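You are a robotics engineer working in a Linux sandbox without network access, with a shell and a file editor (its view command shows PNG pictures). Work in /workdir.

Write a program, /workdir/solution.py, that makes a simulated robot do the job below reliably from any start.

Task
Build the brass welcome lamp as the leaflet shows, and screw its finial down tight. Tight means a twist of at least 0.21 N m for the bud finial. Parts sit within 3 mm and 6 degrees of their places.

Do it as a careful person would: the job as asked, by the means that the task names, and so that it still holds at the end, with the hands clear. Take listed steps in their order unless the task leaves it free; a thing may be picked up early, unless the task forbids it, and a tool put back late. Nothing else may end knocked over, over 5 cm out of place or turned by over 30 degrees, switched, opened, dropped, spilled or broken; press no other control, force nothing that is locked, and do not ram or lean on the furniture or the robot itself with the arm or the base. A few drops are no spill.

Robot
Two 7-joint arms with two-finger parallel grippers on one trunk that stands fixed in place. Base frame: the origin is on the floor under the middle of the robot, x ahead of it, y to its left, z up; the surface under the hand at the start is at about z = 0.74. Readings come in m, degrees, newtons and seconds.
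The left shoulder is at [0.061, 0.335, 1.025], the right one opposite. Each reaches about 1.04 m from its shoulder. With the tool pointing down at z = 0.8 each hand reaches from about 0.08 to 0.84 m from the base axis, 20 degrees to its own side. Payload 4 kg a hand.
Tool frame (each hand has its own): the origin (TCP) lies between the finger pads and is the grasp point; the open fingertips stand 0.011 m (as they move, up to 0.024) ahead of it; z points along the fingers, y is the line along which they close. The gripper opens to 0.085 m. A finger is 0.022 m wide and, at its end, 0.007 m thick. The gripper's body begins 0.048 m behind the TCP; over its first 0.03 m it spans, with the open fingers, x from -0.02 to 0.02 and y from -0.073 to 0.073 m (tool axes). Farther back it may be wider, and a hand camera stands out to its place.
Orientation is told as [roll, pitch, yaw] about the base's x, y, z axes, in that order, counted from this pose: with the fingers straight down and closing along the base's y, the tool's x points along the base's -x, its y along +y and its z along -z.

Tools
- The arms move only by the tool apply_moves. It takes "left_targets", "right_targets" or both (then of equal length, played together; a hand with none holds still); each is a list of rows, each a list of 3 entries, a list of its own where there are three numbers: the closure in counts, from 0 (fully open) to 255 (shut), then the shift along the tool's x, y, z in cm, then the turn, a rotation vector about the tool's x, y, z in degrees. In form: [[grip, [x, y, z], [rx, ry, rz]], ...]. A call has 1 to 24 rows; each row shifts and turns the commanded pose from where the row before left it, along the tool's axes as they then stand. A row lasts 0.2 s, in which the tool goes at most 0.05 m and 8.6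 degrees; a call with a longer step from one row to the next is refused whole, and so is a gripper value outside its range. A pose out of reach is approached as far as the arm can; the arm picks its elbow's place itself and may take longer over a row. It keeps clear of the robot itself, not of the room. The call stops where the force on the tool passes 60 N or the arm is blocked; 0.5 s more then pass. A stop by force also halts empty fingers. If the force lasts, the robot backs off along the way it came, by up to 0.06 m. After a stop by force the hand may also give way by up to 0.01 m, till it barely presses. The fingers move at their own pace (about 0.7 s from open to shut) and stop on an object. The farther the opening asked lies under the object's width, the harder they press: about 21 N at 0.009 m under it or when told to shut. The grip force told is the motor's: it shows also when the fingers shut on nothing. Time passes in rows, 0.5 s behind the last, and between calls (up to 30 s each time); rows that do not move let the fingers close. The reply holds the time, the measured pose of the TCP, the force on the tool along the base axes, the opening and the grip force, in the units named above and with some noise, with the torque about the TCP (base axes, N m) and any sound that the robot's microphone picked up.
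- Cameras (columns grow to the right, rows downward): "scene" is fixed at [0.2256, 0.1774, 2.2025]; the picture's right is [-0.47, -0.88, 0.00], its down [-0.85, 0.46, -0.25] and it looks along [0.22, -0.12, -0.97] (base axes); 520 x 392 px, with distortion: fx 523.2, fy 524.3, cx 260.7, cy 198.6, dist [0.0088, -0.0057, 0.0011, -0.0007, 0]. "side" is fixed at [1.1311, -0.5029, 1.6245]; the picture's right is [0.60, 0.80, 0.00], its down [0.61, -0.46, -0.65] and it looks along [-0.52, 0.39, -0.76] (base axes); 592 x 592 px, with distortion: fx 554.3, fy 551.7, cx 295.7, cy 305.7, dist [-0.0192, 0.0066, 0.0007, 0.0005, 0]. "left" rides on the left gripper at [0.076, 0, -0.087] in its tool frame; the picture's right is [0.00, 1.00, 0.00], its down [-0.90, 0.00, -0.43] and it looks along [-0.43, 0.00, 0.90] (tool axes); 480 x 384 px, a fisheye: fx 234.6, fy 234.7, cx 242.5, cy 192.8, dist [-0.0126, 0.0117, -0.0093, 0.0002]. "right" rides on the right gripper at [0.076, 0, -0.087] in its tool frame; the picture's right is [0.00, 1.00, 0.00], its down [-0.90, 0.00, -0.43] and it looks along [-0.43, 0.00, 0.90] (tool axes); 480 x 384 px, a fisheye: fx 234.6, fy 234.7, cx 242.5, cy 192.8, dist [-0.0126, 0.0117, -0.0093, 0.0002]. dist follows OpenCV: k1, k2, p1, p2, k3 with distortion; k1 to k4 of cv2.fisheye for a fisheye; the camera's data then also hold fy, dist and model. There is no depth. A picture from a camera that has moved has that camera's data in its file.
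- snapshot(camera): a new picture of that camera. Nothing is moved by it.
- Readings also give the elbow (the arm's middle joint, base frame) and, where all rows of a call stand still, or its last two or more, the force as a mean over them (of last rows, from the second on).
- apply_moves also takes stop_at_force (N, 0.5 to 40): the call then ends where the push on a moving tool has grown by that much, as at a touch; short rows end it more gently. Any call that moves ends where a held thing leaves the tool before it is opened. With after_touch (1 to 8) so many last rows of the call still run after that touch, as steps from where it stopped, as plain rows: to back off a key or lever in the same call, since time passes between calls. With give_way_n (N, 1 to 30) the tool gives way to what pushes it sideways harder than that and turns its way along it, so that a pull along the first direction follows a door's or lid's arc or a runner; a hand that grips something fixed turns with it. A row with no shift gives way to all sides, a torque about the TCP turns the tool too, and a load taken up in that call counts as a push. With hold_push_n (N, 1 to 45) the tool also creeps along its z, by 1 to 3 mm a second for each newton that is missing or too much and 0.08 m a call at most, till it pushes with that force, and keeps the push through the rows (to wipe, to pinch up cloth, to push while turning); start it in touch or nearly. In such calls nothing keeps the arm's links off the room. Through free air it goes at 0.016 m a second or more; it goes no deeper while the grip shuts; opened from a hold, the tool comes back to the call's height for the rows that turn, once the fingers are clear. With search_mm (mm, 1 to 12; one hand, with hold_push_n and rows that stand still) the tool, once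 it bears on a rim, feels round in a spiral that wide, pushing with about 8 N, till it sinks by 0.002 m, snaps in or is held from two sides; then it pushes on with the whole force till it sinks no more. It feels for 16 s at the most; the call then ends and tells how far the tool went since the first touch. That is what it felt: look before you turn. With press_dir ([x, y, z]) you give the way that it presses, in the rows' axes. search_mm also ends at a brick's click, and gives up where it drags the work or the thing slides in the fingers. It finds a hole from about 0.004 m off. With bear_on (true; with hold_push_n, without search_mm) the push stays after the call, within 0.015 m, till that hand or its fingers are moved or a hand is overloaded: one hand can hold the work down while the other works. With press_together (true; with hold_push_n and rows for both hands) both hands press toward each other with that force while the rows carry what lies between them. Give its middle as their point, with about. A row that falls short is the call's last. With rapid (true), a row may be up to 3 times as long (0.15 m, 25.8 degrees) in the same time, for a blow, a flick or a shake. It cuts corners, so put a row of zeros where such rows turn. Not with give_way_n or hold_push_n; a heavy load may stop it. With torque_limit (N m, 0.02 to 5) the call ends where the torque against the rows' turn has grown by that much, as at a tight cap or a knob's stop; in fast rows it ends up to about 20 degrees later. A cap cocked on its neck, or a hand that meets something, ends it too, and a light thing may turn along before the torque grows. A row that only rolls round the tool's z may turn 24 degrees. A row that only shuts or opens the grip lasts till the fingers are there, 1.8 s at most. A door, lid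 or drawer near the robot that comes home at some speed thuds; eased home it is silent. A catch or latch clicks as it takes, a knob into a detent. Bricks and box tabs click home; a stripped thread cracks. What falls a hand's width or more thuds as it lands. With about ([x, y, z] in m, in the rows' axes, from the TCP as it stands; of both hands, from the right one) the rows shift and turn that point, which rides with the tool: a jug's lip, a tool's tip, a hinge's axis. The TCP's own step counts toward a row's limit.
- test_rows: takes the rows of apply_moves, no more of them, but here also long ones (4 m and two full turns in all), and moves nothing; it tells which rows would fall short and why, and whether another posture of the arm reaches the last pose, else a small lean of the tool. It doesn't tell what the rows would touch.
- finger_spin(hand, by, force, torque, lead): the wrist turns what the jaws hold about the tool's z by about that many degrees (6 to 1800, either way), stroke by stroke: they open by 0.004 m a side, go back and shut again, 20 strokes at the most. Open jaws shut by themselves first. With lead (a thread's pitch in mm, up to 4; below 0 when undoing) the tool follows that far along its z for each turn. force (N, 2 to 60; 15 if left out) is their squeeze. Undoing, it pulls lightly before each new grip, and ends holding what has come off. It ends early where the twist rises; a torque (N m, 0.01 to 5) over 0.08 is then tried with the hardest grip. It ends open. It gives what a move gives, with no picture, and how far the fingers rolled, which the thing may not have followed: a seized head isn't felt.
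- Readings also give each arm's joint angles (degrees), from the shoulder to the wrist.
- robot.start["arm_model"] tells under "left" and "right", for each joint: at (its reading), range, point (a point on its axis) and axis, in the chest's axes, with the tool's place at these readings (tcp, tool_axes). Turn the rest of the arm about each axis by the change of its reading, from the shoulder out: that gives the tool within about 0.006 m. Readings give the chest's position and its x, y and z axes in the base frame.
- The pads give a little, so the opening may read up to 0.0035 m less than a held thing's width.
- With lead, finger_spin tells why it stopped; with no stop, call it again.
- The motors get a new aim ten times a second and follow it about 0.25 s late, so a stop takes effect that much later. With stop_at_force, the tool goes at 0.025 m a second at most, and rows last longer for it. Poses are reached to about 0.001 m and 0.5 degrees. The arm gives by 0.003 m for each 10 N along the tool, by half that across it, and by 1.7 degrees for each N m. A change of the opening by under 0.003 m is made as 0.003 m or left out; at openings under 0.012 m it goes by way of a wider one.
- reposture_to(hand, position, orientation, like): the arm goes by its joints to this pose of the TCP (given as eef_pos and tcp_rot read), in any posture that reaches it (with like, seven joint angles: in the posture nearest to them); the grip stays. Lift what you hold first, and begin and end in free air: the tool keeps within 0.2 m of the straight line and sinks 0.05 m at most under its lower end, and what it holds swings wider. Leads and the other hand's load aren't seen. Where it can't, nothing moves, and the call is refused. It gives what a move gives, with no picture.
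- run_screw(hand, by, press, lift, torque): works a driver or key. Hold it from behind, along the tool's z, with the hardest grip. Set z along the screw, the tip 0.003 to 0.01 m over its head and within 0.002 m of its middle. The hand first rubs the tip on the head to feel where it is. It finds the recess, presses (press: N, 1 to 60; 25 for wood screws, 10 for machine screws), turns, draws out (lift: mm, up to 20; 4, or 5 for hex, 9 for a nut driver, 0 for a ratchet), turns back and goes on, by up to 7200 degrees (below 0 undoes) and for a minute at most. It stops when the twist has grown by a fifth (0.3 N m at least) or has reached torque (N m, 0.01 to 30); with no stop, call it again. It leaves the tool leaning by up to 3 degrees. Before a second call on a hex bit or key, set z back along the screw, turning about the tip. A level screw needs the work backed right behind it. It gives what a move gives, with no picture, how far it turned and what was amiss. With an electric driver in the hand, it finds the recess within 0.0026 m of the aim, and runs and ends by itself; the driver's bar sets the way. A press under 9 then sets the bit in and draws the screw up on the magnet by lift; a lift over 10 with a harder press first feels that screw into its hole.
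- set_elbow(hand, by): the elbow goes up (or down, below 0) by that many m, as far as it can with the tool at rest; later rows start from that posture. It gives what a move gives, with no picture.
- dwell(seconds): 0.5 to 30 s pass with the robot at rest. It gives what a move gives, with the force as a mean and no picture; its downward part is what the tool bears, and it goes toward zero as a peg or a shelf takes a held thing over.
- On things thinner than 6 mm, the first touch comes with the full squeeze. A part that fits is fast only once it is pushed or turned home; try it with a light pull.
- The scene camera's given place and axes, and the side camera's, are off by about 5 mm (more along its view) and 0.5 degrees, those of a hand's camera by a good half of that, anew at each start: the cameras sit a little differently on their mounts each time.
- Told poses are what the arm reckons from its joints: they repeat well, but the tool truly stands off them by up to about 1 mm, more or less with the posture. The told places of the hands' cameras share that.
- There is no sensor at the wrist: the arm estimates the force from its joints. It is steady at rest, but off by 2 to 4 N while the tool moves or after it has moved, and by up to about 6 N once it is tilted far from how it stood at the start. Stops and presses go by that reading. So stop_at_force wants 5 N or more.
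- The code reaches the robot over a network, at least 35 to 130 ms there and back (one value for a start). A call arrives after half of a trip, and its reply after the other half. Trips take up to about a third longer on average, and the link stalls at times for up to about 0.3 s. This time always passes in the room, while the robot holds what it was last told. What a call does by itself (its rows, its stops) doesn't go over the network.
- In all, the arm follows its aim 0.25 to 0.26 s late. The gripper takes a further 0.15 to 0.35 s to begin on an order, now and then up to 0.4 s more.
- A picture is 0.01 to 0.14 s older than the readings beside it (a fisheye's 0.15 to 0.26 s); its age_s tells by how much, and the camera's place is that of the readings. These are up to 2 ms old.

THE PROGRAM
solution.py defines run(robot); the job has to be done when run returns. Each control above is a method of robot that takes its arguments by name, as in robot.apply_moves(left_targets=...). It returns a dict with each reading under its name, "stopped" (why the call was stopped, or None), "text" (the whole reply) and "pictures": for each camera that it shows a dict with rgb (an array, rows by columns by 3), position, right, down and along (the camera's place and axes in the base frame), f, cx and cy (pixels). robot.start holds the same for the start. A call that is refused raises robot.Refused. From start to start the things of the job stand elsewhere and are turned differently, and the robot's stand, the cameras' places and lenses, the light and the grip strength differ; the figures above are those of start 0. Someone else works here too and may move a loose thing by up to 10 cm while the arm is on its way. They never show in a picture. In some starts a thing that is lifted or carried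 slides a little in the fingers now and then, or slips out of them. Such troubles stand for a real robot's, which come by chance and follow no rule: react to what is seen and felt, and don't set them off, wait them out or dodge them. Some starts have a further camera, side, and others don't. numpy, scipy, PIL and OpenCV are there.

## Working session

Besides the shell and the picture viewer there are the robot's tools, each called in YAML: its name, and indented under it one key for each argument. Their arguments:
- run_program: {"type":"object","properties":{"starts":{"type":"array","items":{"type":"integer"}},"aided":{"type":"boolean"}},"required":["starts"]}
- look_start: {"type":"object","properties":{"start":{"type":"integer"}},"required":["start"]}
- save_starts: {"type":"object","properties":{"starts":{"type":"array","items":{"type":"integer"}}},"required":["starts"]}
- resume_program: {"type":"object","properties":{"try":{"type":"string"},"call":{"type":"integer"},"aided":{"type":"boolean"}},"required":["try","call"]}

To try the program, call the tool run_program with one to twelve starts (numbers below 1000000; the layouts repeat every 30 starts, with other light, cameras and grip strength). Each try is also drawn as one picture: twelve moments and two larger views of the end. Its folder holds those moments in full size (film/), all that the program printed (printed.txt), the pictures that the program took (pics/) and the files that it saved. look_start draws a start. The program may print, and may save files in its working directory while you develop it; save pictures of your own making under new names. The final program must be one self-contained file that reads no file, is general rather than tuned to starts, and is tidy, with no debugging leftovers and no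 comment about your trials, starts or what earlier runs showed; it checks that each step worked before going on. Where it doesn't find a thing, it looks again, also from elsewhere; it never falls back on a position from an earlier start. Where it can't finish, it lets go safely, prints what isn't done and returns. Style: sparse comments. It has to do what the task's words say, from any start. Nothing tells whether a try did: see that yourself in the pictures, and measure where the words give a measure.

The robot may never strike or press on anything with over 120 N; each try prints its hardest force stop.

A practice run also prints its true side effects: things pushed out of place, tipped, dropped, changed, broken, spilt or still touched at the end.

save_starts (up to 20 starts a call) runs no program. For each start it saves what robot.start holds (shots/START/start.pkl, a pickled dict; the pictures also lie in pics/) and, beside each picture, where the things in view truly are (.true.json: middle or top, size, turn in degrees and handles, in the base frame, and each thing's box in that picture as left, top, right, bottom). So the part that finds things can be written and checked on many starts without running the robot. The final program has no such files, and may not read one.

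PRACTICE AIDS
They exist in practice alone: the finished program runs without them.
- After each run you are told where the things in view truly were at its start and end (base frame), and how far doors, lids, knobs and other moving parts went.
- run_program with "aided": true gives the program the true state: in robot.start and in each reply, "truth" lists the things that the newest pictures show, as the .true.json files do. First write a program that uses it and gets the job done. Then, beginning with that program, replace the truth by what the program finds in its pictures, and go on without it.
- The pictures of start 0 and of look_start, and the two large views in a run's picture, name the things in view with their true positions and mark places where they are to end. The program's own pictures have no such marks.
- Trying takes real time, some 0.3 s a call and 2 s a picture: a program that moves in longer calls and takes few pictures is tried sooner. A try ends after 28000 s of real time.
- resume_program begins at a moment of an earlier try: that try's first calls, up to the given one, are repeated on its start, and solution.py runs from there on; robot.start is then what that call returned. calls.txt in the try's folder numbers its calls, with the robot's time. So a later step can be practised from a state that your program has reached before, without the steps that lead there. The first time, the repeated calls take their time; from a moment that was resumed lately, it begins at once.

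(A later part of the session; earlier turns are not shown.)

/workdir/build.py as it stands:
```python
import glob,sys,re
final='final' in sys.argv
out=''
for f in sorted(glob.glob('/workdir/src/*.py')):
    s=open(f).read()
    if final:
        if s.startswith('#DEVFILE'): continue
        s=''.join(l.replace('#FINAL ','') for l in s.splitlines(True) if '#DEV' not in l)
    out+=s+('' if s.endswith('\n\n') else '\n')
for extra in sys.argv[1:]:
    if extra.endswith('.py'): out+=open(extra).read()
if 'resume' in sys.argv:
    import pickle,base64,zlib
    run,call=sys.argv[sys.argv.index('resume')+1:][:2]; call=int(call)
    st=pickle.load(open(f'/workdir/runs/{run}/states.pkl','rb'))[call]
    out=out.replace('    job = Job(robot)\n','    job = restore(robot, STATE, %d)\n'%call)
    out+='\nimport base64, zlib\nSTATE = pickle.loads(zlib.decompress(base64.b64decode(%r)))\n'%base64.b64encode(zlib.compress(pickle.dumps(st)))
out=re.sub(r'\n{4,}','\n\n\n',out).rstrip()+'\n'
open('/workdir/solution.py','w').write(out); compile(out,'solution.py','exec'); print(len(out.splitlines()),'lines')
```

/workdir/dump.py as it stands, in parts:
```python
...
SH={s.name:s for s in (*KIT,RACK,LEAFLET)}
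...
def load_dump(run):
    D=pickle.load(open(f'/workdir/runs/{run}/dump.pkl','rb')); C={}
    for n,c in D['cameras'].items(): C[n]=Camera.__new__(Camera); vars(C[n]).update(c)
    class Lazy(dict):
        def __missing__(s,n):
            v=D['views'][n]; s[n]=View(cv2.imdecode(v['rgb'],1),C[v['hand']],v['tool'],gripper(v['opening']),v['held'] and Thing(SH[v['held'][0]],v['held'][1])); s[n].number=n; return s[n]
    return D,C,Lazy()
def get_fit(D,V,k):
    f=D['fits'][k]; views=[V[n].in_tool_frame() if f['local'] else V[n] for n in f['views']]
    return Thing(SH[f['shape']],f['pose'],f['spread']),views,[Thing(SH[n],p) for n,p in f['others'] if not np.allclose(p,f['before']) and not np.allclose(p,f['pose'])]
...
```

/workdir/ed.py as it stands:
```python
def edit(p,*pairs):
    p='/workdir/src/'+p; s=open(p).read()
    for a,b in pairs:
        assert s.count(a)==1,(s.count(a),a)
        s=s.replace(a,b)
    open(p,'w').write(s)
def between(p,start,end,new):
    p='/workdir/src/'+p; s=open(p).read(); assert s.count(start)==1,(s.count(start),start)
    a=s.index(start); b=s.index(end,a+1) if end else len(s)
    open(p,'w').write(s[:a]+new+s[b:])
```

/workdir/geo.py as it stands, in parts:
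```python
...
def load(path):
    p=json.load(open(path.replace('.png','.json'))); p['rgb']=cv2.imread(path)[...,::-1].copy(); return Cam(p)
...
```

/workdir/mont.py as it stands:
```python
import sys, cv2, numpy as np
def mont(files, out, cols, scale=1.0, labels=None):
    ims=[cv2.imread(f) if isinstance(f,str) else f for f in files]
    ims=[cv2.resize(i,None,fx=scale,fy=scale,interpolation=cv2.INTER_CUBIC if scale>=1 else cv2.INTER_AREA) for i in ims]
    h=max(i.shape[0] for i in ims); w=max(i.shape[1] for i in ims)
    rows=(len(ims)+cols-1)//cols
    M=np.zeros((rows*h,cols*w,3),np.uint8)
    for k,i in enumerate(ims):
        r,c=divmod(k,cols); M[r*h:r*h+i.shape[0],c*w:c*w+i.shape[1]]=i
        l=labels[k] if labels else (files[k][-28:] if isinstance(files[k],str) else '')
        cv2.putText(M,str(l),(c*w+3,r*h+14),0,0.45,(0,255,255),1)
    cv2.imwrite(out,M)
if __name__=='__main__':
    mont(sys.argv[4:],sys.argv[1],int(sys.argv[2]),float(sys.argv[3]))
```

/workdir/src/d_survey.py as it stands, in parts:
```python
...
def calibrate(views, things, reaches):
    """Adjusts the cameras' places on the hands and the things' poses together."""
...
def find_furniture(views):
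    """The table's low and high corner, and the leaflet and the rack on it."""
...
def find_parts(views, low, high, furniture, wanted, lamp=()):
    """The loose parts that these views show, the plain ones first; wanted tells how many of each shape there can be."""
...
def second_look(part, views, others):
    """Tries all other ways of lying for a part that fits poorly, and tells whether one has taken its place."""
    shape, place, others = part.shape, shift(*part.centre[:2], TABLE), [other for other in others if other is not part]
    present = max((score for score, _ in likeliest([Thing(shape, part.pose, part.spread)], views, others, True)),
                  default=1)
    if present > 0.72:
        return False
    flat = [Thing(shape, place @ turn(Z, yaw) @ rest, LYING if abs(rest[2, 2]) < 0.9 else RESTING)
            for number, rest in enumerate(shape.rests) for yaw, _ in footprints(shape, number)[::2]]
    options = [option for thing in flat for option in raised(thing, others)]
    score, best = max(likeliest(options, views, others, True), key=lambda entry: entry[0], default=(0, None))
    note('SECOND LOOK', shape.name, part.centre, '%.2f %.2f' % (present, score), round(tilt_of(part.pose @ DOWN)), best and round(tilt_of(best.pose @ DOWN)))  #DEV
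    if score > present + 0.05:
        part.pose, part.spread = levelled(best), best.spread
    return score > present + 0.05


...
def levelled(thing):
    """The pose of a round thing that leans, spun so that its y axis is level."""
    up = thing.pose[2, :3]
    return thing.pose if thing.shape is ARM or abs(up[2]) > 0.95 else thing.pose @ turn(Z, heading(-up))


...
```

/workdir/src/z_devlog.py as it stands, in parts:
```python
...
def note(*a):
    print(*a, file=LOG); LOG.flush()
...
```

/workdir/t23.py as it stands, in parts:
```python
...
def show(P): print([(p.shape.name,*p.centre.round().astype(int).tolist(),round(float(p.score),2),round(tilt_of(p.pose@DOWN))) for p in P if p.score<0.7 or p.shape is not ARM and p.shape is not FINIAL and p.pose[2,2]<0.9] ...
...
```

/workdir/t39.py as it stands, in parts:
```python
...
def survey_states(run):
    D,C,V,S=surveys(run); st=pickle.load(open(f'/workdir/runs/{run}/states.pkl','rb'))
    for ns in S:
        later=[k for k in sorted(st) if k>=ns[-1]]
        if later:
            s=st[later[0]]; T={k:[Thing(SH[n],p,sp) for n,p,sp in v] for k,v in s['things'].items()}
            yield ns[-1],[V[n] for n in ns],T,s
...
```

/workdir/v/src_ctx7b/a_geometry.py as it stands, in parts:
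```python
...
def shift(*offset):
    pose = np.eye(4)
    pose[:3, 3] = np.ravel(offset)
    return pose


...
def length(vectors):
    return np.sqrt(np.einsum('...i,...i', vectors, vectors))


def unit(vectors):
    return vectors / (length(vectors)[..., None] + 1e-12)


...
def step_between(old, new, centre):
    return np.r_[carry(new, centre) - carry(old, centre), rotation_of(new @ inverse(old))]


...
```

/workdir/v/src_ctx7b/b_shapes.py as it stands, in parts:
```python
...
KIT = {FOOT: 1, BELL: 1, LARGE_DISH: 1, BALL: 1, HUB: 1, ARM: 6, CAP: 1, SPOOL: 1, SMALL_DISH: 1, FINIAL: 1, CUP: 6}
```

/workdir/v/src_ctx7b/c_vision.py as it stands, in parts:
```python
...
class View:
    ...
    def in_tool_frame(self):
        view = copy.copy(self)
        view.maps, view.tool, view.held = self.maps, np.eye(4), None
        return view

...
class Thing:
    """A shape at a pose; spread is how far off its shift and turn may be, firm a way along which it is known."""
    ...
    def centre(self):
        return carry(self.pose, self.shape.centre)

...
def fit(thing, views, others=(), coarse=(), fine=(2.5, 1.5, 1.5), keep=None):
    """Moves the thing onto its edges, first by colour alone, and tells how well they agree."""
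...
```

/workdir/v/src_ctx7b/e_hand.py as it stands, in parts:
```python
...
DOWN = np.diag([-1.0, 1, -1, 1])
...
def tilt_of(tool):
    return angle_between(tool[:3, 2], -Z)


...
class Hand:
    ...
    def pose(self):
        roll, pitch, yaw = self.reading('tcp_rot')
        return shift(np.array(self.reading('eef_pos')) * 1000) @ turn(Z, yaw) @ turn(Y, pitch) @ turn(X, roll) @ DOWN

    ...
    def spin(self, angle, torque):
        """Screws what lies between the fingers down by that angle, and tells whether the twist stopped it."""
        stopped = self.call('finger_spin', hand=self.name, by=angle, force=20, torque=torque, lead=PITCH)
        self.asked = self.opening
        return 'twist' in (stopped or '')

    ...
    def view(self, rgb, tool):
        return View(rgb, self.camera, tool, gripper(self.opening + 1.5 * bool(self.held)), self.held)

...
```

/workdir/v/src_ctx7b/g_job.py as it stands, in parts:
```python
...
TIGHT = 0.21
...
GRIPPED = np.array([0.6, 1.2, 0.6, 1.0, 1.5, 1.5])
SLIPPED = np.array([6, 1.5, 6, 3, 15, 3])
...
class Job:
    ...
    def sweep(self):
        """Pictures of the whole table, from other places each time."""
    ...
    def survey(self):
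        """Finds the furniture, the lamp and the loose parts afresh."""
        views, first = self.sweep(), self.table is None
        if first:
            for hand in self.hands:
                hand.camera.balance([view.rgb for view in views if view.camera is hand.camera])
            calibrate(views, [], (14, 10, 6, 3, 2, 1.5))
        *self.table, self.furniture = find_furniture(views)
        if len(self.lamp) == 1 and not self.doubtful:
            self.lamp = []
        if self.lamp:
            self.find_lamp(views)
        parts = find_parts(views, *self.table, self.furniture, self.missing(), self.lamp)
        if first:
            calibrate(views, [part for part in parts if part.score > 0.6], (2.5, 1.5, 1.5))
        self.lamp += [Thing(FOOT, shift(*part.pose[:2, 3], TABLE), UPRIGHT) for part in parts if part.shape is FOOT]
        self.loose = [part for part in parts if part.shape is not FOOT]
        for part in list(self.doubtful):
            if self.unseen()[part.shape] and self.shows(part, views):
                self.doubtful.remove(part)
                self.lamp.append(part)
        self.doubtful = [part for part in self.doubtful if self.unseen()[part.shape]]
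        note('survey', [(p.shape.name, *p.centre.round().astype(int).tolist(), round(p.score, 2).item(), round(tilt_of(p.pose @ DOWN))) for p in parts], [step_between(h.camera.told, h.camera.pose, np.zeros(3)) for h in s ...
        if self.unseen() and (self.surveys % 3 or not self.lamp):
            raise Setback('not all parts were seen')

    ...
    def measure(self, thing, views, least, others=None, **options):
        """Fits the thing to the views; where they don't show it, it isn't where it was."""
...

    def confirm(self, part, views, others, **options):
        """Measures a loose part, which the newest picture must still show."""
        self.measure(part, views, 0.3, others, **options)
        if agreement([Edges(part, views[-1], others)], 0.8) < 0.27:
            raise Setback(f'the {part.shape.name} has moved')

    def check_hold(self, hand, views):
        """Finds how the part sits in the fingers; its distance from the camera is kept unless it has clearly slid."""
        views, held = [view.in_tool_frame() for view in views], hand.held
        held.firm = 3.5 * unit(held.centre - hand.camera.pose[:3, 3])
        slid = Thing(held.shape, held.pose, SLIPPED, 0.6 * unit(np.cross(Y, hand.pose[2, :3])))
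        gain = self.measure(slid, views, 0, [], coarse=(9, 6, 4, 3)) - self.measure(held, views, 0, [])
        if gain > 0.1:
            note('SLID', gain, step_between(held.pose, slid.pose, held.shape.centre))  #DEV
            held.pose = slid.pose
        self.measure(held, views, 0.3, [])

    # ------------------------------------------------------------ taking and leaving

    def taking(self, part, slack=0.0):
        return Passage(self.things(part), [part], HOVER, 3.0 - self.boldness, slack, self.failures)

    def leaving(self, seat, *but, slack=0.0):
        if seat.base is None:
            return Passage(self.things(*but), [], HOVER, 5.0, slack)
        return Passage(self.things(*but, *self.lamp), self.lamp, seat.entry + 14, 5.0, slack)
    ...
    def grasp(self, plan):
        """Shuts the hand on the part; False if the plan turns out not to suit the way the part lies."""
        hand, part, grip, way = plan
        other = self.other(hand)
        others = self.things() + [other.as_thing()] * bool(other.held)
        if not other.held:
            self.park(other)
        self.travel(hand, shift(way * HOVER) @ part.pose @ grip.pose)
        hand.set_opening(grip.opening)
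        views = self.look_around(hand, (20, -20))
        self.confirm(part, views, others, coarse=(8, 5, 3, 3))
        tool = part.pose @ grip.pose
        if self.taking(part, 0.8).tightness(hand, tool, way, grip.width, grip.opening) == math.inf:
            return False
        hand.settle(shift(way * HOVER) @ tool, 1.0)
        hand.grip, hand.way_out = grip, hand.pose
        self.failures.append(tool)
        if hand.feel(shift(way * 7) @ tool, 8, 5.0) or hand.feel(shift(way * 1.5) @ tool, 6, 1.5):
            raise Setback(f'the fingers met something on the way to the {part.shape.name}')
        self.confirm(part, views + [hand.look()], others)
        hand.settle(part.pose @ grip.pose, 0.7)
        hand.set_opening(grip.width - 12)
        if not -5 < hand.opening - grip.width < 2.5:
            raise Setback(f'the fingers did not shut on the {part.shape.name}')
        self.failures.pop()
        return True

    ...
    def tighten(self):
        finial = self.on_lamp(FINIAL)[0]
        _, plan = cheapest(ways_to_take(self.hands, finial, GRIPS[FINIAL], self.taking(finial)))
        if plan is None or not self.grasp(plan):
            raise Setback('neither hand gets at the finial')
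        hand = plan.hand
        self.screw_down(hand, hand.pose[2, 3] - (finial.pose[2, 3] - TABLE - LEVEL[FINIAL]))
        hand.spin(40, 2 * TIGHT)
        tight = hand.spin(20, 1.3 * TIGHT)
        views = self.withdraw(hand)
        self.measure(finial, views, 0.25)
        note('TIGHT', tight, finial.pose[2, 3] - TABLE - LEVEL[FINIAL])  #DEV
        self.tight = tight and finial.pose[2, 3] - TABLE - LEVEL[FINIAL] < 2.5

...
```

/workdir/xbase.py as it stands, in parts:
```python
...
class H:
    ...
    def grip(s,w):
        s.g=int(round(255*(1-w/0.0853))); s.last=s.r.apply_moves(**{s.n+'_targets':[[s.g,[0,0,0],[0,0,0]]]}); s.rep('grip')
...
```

```bash
cd /workdir && for r in runs/03[23]_*; do echo "== $r  $(grep -m1 -o 'gripper_force[^,]*' $r/printed.txt)"; grep ' fing ' $r/log.txt | tail -4 | sed -E 's/.*(\{[^}]*\}).*(M \[[^]]*\]).*(fingers rolled: [^|]*\| strokes: [0-9]+)(.{0,50}).*/\1 \2 \3\4/' | sed "s/'force': 20, //; s/, 'lead': 1.0//"; done; head -c 1500 runs/033_start44/calls.txt; grep -n finger_spin runs/033_start44/calls.txt | head -3
```

```text
== runs/032_start42  
{'by': 540, 'torque': 0.252} M [0.35, 0.19, -0.06] fingers rolled: 2.0 | strokes: 2 | stopped: the twist at the wrist rose to the tor
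{'by': 540, 'torque': 0.252} M [0.09, -0.1, -0.05] fingers rolled: 2.0 | strokes: 2 | stopped: the twist at the wrist rose to the tor
{'by': 40, 'torque': 0.42} M [0.14, 0.0, 0.03] fingers rolled: 2.0 | strokes: 2 | stopped: the twist at the wrist rose to the tor
{'by': 20, 'torque': 0.273} M [-0.02, -0.04, -0.05] fingers rolled: 1.0 | strokes: 2 | stopped: the twist at the wrist rose to the tor
== runs/032_start45  
{'by': 540, 'torque': 0.252} M [-0.09, 0.0, 0.16] fingers rolled: 520.0 | strokes: 6 | stopped: the twist at the wrist rose to the tor
{'by': 540, 'torque': 0.252} M [-0.19, 0.01, 0.09] fingers rolled: 1.0 | strokes: 2 | stopped: the twist at the wrist rose to the tor
{'by': 40, 'torque': 0.42} M [-0.08, -0.15, 0.06] fingers rolled: 22.0 | strokes: 2 | stopped: the twist at the wrist rose to the tor
{'by': 20, 'torque': 0.273} M [-0.27, 0.0, 0.25] fingers rolled: 0.0 | strokes: 2 | stopped: the twist at the wrist rose to the tor
== runs/032_start47  
{'by': 540, 'torque': 0.252} M [-0.19, 0.36, 0.07] fingers rolled: 21.0 | strokes: 2 | stopped: the twist at the wrist rose to the tor
{'by': 540, 'torque': 0.252} M [-0.23, 0.44, 0.09] fingers rolled: 1.0 | strokes: 2 | stopped: the twist at the wrist rose to the tor
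{'by': 40, 'torque': 0.42} M [-0.15, 0.1, 0.01] fingers rolled: 21.0 | strokes: 2 | stopped: the twist at the wrist rose to the tor
{'by': 20, 'torque': 0.273} M [-0.28, 0.39, 0.02] fingers rolled: 0.0 | strokes: 2 | stopped: the twist at the wrist rose to the tor
== runs/032_start49  
{'by': 540, 'torque': 0.252} M [0.19, 0.24, -0.27] fingers rolled: 1.0 | strokes: 2 | stopped: the twist at the wrist rose to the tor
{'by': 540, 'torque': 0.252} M [-0.05, 0.06, -0.21] fingers rolled: 11.0 | strokes: 2 | stopped: the twist at the wrist rose to the tor
{'by': 40, 'torque': 0.42} M [-0.02, 0.05, -0.28] fingers rolled: 1.0 | strokes: 2 | stopped: the twist at the wrist rose to the tor
{'by': 20, 'torque': 0.273} M [0.02, 0.09, -0.3] fingers rolled: 1.0 | strokes: 2 | stopped: the twist at the wrist rose to the tor
== runs/033_start43  
{'by': 540, 'torque': 0.252} M [-0.04, 0.08, -0.15] fingers rolled: 11.0 | strokes: 2 | stopped: the twist at the wrist rose to the tor
{'by': 540, 'torque': 0.252} M [-0.23, -0.1, 0.01] fingers rolled: 2.0 | strokes: 2 | stopped: the twist at the wrist rose to the tor
{'by': 40, 'torque': 0.42} M [-0.2, -0.31, -0.25] fingers rolled: 1.0 | strokes: 2 | stopped: the twist at the wrist rose to the tor
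{'by': 20, 'torque': 0.273} M [-0.42, -0.15, -0.25] fingers rolled: 0.0 | strokes: 2 | stopped: the twist at the wrist rose to the tor
== runs/033_start44  
{'by': 20, 'torque': 0.273} M [0.06, 0.28, -0.03] fingers rolled: 20.0 | strokes: 2
{'by': 540, 'torque': 0.252} M [-0.05, 0.5, -0.01] fingers rolled: 17.0 | strokes: 2 | stopped: the twist at the wrist rose to the tor
{'by': 40, 'torque': 0.42} M [0.12, 0.12, 0.2] fingers rolled: 40.0 | strokes: 1
{'by': 20, 'torque': 0.273} M [0.2, 0.05, 0.03] fingers rolled: 1.0 | strokes: 2 | stopped: the twist at the wrist rose to the tor
== runs/033_start46  
{'by': 540, 'torque': 0.252} M [0.36, -0.24, -0.21] fingers rolled: 1.0 | strokes: 2 | stopped: the twist at the wrist rose to the tor
{'by': 540, 'torque': 0.252} M [0.12, -0.05, -0.03] fingers rolled: 1.0 | strokes: 2 | stopped: the twist at the wrist rose to the tor
{'by': 40, 'torque': 0.42} M [0.54, 0.34, -0.06] fingers rolled: 1.0 | strokes: 2 | stopped: the twist at the wrist rose to the tor
{'by': 20, 'torque': 0.273} M [0.45, 0.04, -0.17] fingers rolled: 1.0 | strokes: 2 | stopped: the twist at the wrist rose to the tor
== runs/033_start48  
== runs/033_start50  
{'by': 540, 'torque': 0.252} M [-0.1, -0.29, 0.08] fingers rolled: 28.0 | strokes: 2 | stopped: the twist at the wrist rose to the tor
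{'by': 540, 'torque': 0.252} M [0.03, -0.21, 0.19] fingers rolled: 1.0 | strokes: 2 | stopped: the twist at the wrist rose to the tor
{'by': 40, 'torque': 0.42} M [0.18, -0.1, 0.1] fingers rolled: 40.0 | strokes: 1
{'by': 20, 'torque': 0.273} M [0.03, -0.21, 0.12] fingers rolled: 1.0 | strokes: 2 | stopped: the twist at the wrist rose to the tor
== runs/033_start51  
{'by': 540, 'torque': 0.252} M [0.1, 0.08, 0.06] fingers rolled: 2.0 | strokes: 2 | stopped: the twist at the wrist rose to the tor
{'by': 540, 'torque': 0.252} M [0.18, -0.11, -0.11] fingers rolled: 11.0 | strokes: 2 | stopped: the twist at the wrist rose to the tor
{'by': 40, 'torque': 0.42} M [0.34, -0.29, -0.1] fingers rolled: 2.0 | strokes: 2 | stopped: the twist at the wrist rose to the tor
{'by': 20, 'torque': 0.273} M [0.1, -0.16, 0.01] fingers rolled: 0.0 | strokes: 2 | stopped: the twist at the wrist rose to the tor
1 1.4 s apply_moves
2 2.1 s apply_moves
3 5.1 s apply_moves
4 13.4 s reposture_to
5 16.7 s apply_moves
6 25.0 s reposture_to
7 25.8 s apply_moves
8 29.2 s apply_moves
9 30.0 s apply_moves
10 30.0 s snapshot
11 32.0 s apply_moves
12 32.8 s apply_moves
13 32.8 s snapshot
14 34.8 s apply_moves
15 35.6 s apply_moves
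16 35.6 s snapshot
17 37.6 s apply_moves
18 38.4 s apply_moves
19 38.5 s snapshot
20 43.8 s apply_moves
21 44.6 s apply_moves
22 45.4 s apply_moves
23 45.4 s snapshot
24 47.4 s apply_moves
25 48.2 s apply_moves
26 48.2 s snapshot
27 50.2 s apply_moves
28 51.0 s apply_moves
29 51.0 s snapshot
30 53.0 s apply_moves
31 53.8 s apply_moves
32 53.9 s snapshot
33 57.2 s apply_moves
34 58.2 s reposture_to
35 59.0 s apply_moves
36 62.4 s apply_moves
37 63.2 s apply_moves
38 63.2 s snapshot
39 65.2 s apply_moves
40 66.0 s apply_moves
41 66.0 s snapshot
42 68.0 s apply_moves
43 68.8 s apply_moves
44 68.8 s snapshot
45 70.8 s apply_moves
46 71.6 s apply_moves
47 71.7 s snapshot
48 77.0 s apply_moves
49 77.8 s apply_moves
50 78.6 s apply_moves
51 78.6 s snapshot
52 80.6 s apply_moves
53 81.4 s apply_moves
54 81.4 s snapshot
55 83.4 s apply_moves
56 84.2 s apply_moves
57 84.3 s snapshot
58 86.2 s apply_moves
59 87.0 s apply_moves
60 87.1 s snapshot
61 120.4 s apply_moves
62 121.4 s reposture_to
63 125.4 s apply_moves
64 126.8 s apply_moves
65 127.7 s apply_moves
66 128.5 s apply_moves
67 128.6 s snapshot
68 129.9 s apply_moves
69 130.7 s apply_moves
70 130.8 s snapshot
71 132.0 s a908:908 1290.9 s finger_spin
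910:910 1338.7 s finger_spin
912:912 1386.0 s finger_spin
```

```bash
cd /workdir && cat > t41.py <<'E'
from dump import *
import multiprocessing as mp
def new(held,views,up,eye,sel):
    start=held.pose; held.firm=3.5*unit(held.centre-eye); vs=views[sel]
    best=fit(held,vs)+0.1; took=None
    for drop in (0,4,8):
        slid=Thing(held.shape,shift(-drop*up)@start,SLIPPED,0.6*unit(np.cross(Y,up)))
        score=fit(slid,vs,coarse=(9,6,4,3))
        if score>best: best,held.pose,took=score,slid.pose,drop
        if best>0.7: break
    return fit(held,views),took
def go(run):
    D,C,V=load_dump(run); F=D['fits']; out=[]; k=0
    while k<len(F):
        if F[k]['tag']=='check_hold':
            if len(F[k]['views'])==3 or F[k+2]['score']<0.6:
                _,views,_=get_fit(D,V,k); v=V[F[k]['views'][-1]]; row=[run,k,F[k]['shape'],len(views),'old %.2f'%F[k+2]['score']]; big=F[k+2]['score']<0.55
                for sel in (slice(None),slice(-1,None)):
                    held=Thing(SH[F[k]['shape']],F[k]['before'],GRIPPED)
                    s,took=new(held,views,v.tool[2,:3],v.camera.pose[:3,3],sel); d=step_between(F[k+2]['pose'],held.pose,held.shape.centre)
                    row+=['| %.2f'%s,took,d.round(1)]; big|=length(d[:3])>0.8
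                out.append((big,row))
            k+=3
        else: k+=1
    return out
if __name__=='__main__':
    runs=[os.path.basename(r) for r in sorted(glob.glob('runs/03[23]_*'))]
    R=sum(mp.Pool(2).map(go,runs),[]); print(len(R))
    for big,row in R:
        if big: print(*row)
E
time python3 t41.py
```

```text
189
032_start42 103 arm 3 old 0.54 | 0.54 None [0. 0. 0. 0. 0. 0.] | 0.53 None [-0.  -0.   0.   0.1 -0.   0.1]
032_start42 224 oil cup 1 old 0.55 | 0.55 None [0. 0. 0. 0. 0. 0.] | 0.55 None [0. 0. 0. 0. 0. 0.]
032_start45 91 arm 1 old 0.55 | 0.55 None [0. 0. 0. 0. 0. 0.] | 0.55 None [0. 0. 0. 0. 0. 0.]
032_start45 96 arm 3 old 0.52 | 0.52 None [0. 0. 0. 0. 0. 0.] | 0.52 None [ 0.1  0.1  0.1 -0.2 -0.2 -0.1]
033_start43 74 arm 3 old 0.56 | 0.56 None [0. 0. 0. 0. 0. 0.] | 0.58 4 [-0.9 -0.2  2.5  0.2 -2.8  0.1]
033_start43 116 arm 3 old 0.55 | 0.55 None [0. 0. 0. 0. 0. 0.] | 0.55 None [-0.   0.  -0.  -0.1 -0.  -0.1]
033_start43 254 oil cup 3 old 0.63 | 0.66 8 [-0.4  0.1  1.6 -1.1  0.8  0.6] | 0.68 0 [-0.3 -0.   0.2 -0.8 -0.9  0.5]
033_start44 30 bell sleeve 3 old 0.66 | 0.66 None [0. 0. 0. 0. 0. 0.] | 0.66 4 [ 1.2 -0.   2.5 -0.2  9.3  0.1]
033_start44 74 arm 3 old 0.67 | 0.67 None [0. 0. 0. 0. 0. 0.] | 0.71 0 [-0.9 -0.1  1.7  0.2 -1.4 -0.1]
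033_start44 96 arm 3 old 0.72 | 0.72 None [0. 0. 0. 0. 0. 0.] | 0.74 0 [-0.8  0.   1.1  0.  -0.7  0. ]
033_start46 227 oil cup 3 old 0.71 | 0.71 0 [0. 0. 0. 0. 0. 0.] | 0.71 0 [ 0.9 -0.  -0.8  0.3  1.5  0.1]
033_start48 42 large dish 3 old 0.29 | 0.76 4 [ 3.3 -0.8  1.3  0.  -2.   4.4] | 0.76 4 [ 3.3 -0.8  1.4  0.  -2.   4.4]
033_start48 45 large dish 1 old 0.31 | 0.74 4 [ 3.2 -0.6  1.4  0.2 -2.2  4.3] | 0.74 4 [ 3.2 -0.6  1.4  0.2 -2.2  4.3]
033_start50 29 ball sleeve 3 old 0.63 | 0.63 4 [-0.1 -0.   0.1 -0.   0.1  0. ] | 0.66 0 [ 0.5 -0.  -1.5 -0.1 -2.9  0.1]
033_start50 51 arm 3 old 0.72 | 0.72 0 [0. 0. 0. 0. 0. 0.] | 0.69 0 [ 0.7 -0.  -0.8  0.1  0.4  0. ]
033_start50 73 arm 3 old 0.62 | 0.62 0 [0. 0. 0. 0. 0. 0.] | 0.51 None [-1.7  0.   2.6  0.6 -0.7 -0.3]
033_start50 186 oil cup 1 old 0.53 | 0.53 None [0. 0. 0. 0. 0. 0.] | 0.53 None [0. 0. 0. 0. 0. 0.]
033_start51 61 arm 3 old 0.53 | 0.53 None [0. 0. 0. 0. 0. 0.] | 0.56 4 [ 0.4 -0.1  3.9  0.3  0.6  0. ]
033_start51 222 oil cup 1 old 0.59 | 0.59 8 [-0.8  0.1  0.8 -0.4 -1.6 -0.2] | 0.59 8 [-0.8  0.1  0.8 -0.4 -1.6 -0.2]
real	0m17.524s
user	0m28.483s
sys	0m1.208s
```

```bash
cd /workdir && python3 - <<'E'
from ed import *
edit('d_survey.py',
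('''    if score > present + 0.05:
        part.pose, part.spread = levelled(best), best.spread
    return score > present + 0.05
''','''    if score < max(present + 0.05, 0.5):
        return False
    part.pose, part.spread = levelled(best), best.spread
    return True
'''))
between('g_job.py','    def check_hold(','    # ------------------------------------------------------------ taking and leaving','''    def check_hold(self, hand, views):
        """Finds how the part sits in the fingers; its distance from the camera is kept unless it has clearly slid."""
        views, held, up = [view.in_tool_frame() for view in views], hand.held, hand.pose[2, :3]
        held.firm = 3.5 * unit(held.centre - hand.camera.pose[:3, 3])
        start, best = held.pose, self.measure(held, views, 0, []) + 0.1
        for drop in (0, 4, 8):
            slid = Thing(held.shape, shift(-drop * up) @ start, SLIPPED, 0.6 * unit(np.cross(Y, up)))
            score = self.measure(slid, views, 0, [], coarse=(9, 6, 4, 3))
            if score > best:
                note('SLID', held.shape.name, '%.2f %.2f' % (best - 0.1, score), step_between(held.pose, slid.pose, held.shape.centre))  #DEV
                held.pose, best = slid.pose, score
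            if best > 0.55:
                break
        self.measure(held, views, 0.3, [])

''')
edit('g_job.py',
('''        self.confirm(part, views, others, coarse=(8, 5, 3, 3))
        tool = part.pose @ grip.pose
''','''        score = self.measure(part, views, 0.1, others, coarse=(8, 5, 3, 3))
        if score < 0.55 and part in self.loose and second_look(part, views, others):
            return False
        self.confirm(part, views, others)
        tool = part.pose @ grip.pose
'''),
('''    def confirm(self, part, views, others, **options):
        """Measures a loose part, which the newest picture must still show."""
        self.measure(part, views, 0.3, others, **options)
''','''    def confirm(self, part, views, others):
        """Measures a loose part, which the newest picture must still show."""
        self.measure(part, views, 0.3, others)
'''),
('''        hand.spin(40, 2 * TIGHT)
        tight = hand.spin(20, 1.3 * TIGHT)
''','''        tight = hand.spin(120, 2 * TIGHT) or hand.spin(120, 1.3 * TIGHT)
'''),
('''            calibrate(views, [], (14, 10, 6, 3, 2, 1.5))
        *self.table''','''            calibrate(views, [], (14, 10, 6, 3, 2, 1.5))
            parts = find_parts(views, *find_furniture(views), KIT)
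            calibrate(views, [part for part in parts if part.score > 0.6], (2.5, 1.5, 1.5))
        *self.table'''),
('''        if first:
            calibrate(views, [part for part in parts if part.score > 0.6], (2.5, 1.5, 1.5))
        self.lamp +=''','''        self.lamp +='''),
('''        views, first = self.sweep(), self.table is None
        if first:
''','''        views = self.sweep()
        if self.table is None:
'''))
E
cat > t42.py <<'E'
from t39 import *
def go(run):
    out=[]
    for n,views,T,s in survey_states(run):
        t0=time.process_time()
        P=find_parts(views,*find_furniture(views),KIT); old=T['loose']+T['lamp']
        for p in P:
            q=min(old,key=lambda o:length(o.centre-p.centre))
            if q.shape is not p.shape or length(q.centre-p.centre)>3 or abs(tilt_of(q.pose@DOWN)-tilt_of(p.pose@DOWN))>6: out.append((p.shape.name,p.centre.round(),round(tilt_of(p.pose@DOWN)),round(p.score,2),'was',q.shape.name,q.centre.round(),round(tilt_of(q.pose@DOWN))))
        return run,len(P),round(time.process_time()-t0),min((round(p.score,2),p.shape.name) for p in P),out
if __name__=='__main__':
    runs=[os.path.basename(r) for r in sorted(glob.glob('runs/03[23]_*'))]
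    for r in mp.Pool(2).map(go,runs):
        print(*r[:-1])
        for o in r[-1]: print('    ',*o)
E
time python3 t42.py
```

```text
multiprocessing.pool.RemoteTraceback: 
"""
Traceback (most recent call last):
  File "/workdir/t42.py", line 6, in go
    P=find_parts(views,*find_furniture(views),KIT); old=T['loose']+T['lamp']
  File "/workdir/src/d_survey.py", line 242, in find_parts
    second_look(part, views, [*racks, *lamp, *parts])
    ~~~~~~~~~~~^^^^^^^^^^^^^^^^^^^^^^^^^^^^^^^^^^^^^^
  File "/workdir/src/d_survey.py", line 257, in second_look
    note('SECOND LOOK', shape.name, part.centre, '%.2f %.2f' % (present, score), round(tilt_of(part.pose @ DOWN)), best and round(tilt_of(best.pose @ DOWN)))  #DEV
    ^^^^
NameError: name 'note' is not defined. Did you mean: 'None'?
"""

The above exception was the direct cause of the following exception:

Traceback (most recent call last):
  File "/workdir/t42.py", line 13, in <module>
    for r in mp.Pool(2).map(go,runs):
             ~~~~~~~~~~~~~~^^^^^^^^^
NameError: name 'note' is not defined

real	0m57.097s
user	1m38.990s
sys	0m1.290s
```

```bash
cd /workdir && echo 'note=lambda *a:None' >> dev.py && time python3 t42.py
```

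```text
032_start42 21 54 (np.float64(0.6), 'large dish')
     arm [ 493. -141.  763.] 7 0.7 was arm [ 492. -141.  760.] 5
     arm [ 490. -242.  752.] 88 0.67 was arm [ 489. -245.  753.] 59
032_start45 21 28 (np.float64(0.59), 'large dish')
032_start47 21 23 (np.float64(0.56), 'arm')
032_start49 21 23 (np.float64(0.61), 'large dish')
033_start43 21 23 (np.float64(0.65), 'arm')
033_start44 21 23 (np.float64(0.57), 'large dish')
     finial [822.  18. 756.] 90 0.76 was oil cup [829.  10. 755.] 58
     arm [ 487. -128.  751.] 16 0.66 was arm [ 490. -131.  751.] 16
     arm [ 594. -279.  764.] 15 0.58 was arm [ 595. -281.  758.] 1
     oil cup [ 855. -143.  753.] 0 1.02 was finial [ 869. -146.  756.] 90
033_start46 21 26 (np.float64(0.62), 'arm')
     arm [ 505. -289.  764.] 18 0.64 was arm [ 506. -289.  765.] 1
033_start48 21 23 (np.float64(0.54), 'large dish')
     bell sleeve [426. 101. 758.] 0 0.8 was bell sleeve [424.  99. 762.] 12
033_start50 21 27 (np.float64(0.62), 'arm')
033_start51 21 31 (np.float64(0.57), 'large dish')
real	2m35.462s
user	4m40.065s
sys	0m2.503s
```

```bash
cd /workdir && grep -v '^ \.' runs/032_start42/log.txt | grep -A8 -E '^(SET ASIDE|HAND OVER) (arm|\[)' | cut -c1-200 | head -40; python3 - <<'E'
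import json,glob
for f in sorted(glob.glob('/workdir/shots/12/pics/*scene.true.json')):
    d=json.load(open(f)); d=d if isinstance(d,list) else d.get('things',d)
    for t in d:
        if 'arm' in str(t.get('name')): print({k:v for k,v in t.items() if k!='box'})
E
```

```text
SET ASIDE arm [ 490.6 -241.8  753.1] to [ 446.4 -377.4] right (80, 85.3, 0.8) can_take tilt 88 90
fit 118 confirm arm score 0.84 at [ 500.7 -205.1  750.6] moved [ 1.   0.1  1.8  0.9 -1.4 -0. ] doubt [0.63, 0.38, 1.11]
fit 119 confirm arm score 0.84 at [ 500.8 -205.1  750.8] moved [ 0.1 -0.   0.2  0.2  0.1 -0.1] doubt [0.4, 0.27, 0.58]
fit 120 check_hold arm score 0.86 at [ 12.8 -33.7   9.8] moved [ 0.5  0.5 -0.5 -0.5  0.4 -0.1] doubt [0.69, 0.4, 0.84]
fit 121 check_hold arm score 0.84 at [ 12.4 -33.7  10.3] moved [ 0.1  0.5  0.  -0.1  0.1  0.2] doubt [0.21, 0.34, 0.22]
fit 122 check_hold arm score 0.84 at [ 12.5 -33.7  10.3] moved [ 0.  0. -0.  0.  0.  0.] doubt [0.21, 0.34, 0.22]
fit 123 check_hold arm score 0.83 at [ 12.6 -33.7  10.3] moved [ 0.2 -0.   0.  -0.  -0.8 -0.2] doubt [0.77, 0.42, 0.94]
fit 124 check_hold arm score 0.81 at [ 12.5 -33.7  10.4] moved [ 0.  -0.   0.1  0.  -0.2 -0.1] doubt [0.21, 0.33, 0.22]
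fit 125 check_hold arm score 0.81 at [ 12.5 -33.7  10.4] moved [ 0.  -0.   0.   0.  -0.1 -0. ] doubt [0.21, 0.33, 0.22]
--
HAND OVER [ 479.8 -395.4  747.9] right (array([ 580., -240.,  850.]), Grip(pose=array([[-1. ,  0. ,  0.3, 56.6],
       [ 0. ,  1. ,  0. ,  0. ],
       [-0.3,  0. , -1. , 45.7],
       [ 0. ,  0. ,  0. ,  1. ]]), width=22, opening=32, cost=0.5846280991735537))
fit 127 confirm arm score 0.71 at [ 498.  -362.3  745. ] moved [-0.1 -0.   0.4 -0.5 -1.3  0.5] doubt [0.2, 0.38, 0.68]
fit 128 confirm arm score 0.70 at [ 498.3 -362.2  744.8] moved [ 0.2  0.1 -0.2 -0.2  0.6 -0.1] doubt [0.15, 0.27, 0.63]
fit 129 check_hold arm score 0.78 at [  3.1 -10.6  20.4] moved [ 0.5 -0.6  0.  -0.1 -0.6  0.8] doubt [0.47, 0.29, 1.59]
fit 130 check_hold arm score 0.78 at [  3.  -10.5  20.5] moved [ 0.3 -0.5  0.1 -0.   0.1  0.6] doubt [0.25, 0.2, 0.26]
fit 131 check_hold arm score 0.77 at [  3.1 -10.5  20.5] moved [ 0.1 -0.  -0.   0.  -0.1 -0. ] doubt [0.25, 0.18, 0.26]
{'name': 'arm hub', 'centre': [0.596, 0.525, 0.752], 'size': [0.078, 0.078, 0.025], 'yaw': 46.0, 'tilt': 0, 'foot_top_z': [0.74, 0.765]}
{'name': 'lamp arm', 'centre': [0.407, 0.108, 0.75], 'size': [0.08, 0.022, 0.038], 'yaw': 135.0, 'tilt': 16, 'foot_top_z': [0.721, 0.78]}
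{'name': 'lamp arm', 'centre': [0.386, -0.241, 0.75], 'size': [0.08, 0.022, 0.038], 'yaw': -5.0, 'tilt': 16, 'foot_top_z': [0.721, 0.78]}
{'name': 'lamp arm', 'centre': [0.493, -0.14, 0.765], 'size': [0.08, 0.022, 0.038], 'yaw': 0.0, 'tilt': 0, 'foot_top_z': [0.746, 0.784]}
{'name': 'lamp arm', 'centre': [0.491, -0.242, 0.754], 'size': [0.08, 0.022, 0.038], 'yaw': -74.0, 'tilt': 90, 'foot_top_z': [0.739, 0.769]}
{'name': 'lamp arm', 'centre': [0.602, -0.063, 0.75], 'size': [0.08, 0.022, 0.038], 'yaw': 92.0, 'tilt': 16, 'foot_top_z': [0.721, 0.78]}
{'name': 'lamp arm', 'centre': [0.479, -0.368, 0.75], 'size': [0.08, 0.022, 0.038], 'yaw': -56.0, 'tilt': 16, 'foot_top_z': [0.721, 0.78]}
```

```bash
cd /workdir && python3 build.py && python3 -m py_compile solution.py && rm -rf v/src_ctx8a && cp -r src v/src_ctx8a && df -h /workdir | tail -1
```

```text
2137 lines
/dev/vda        252G  5.6G   76G   7% /
```

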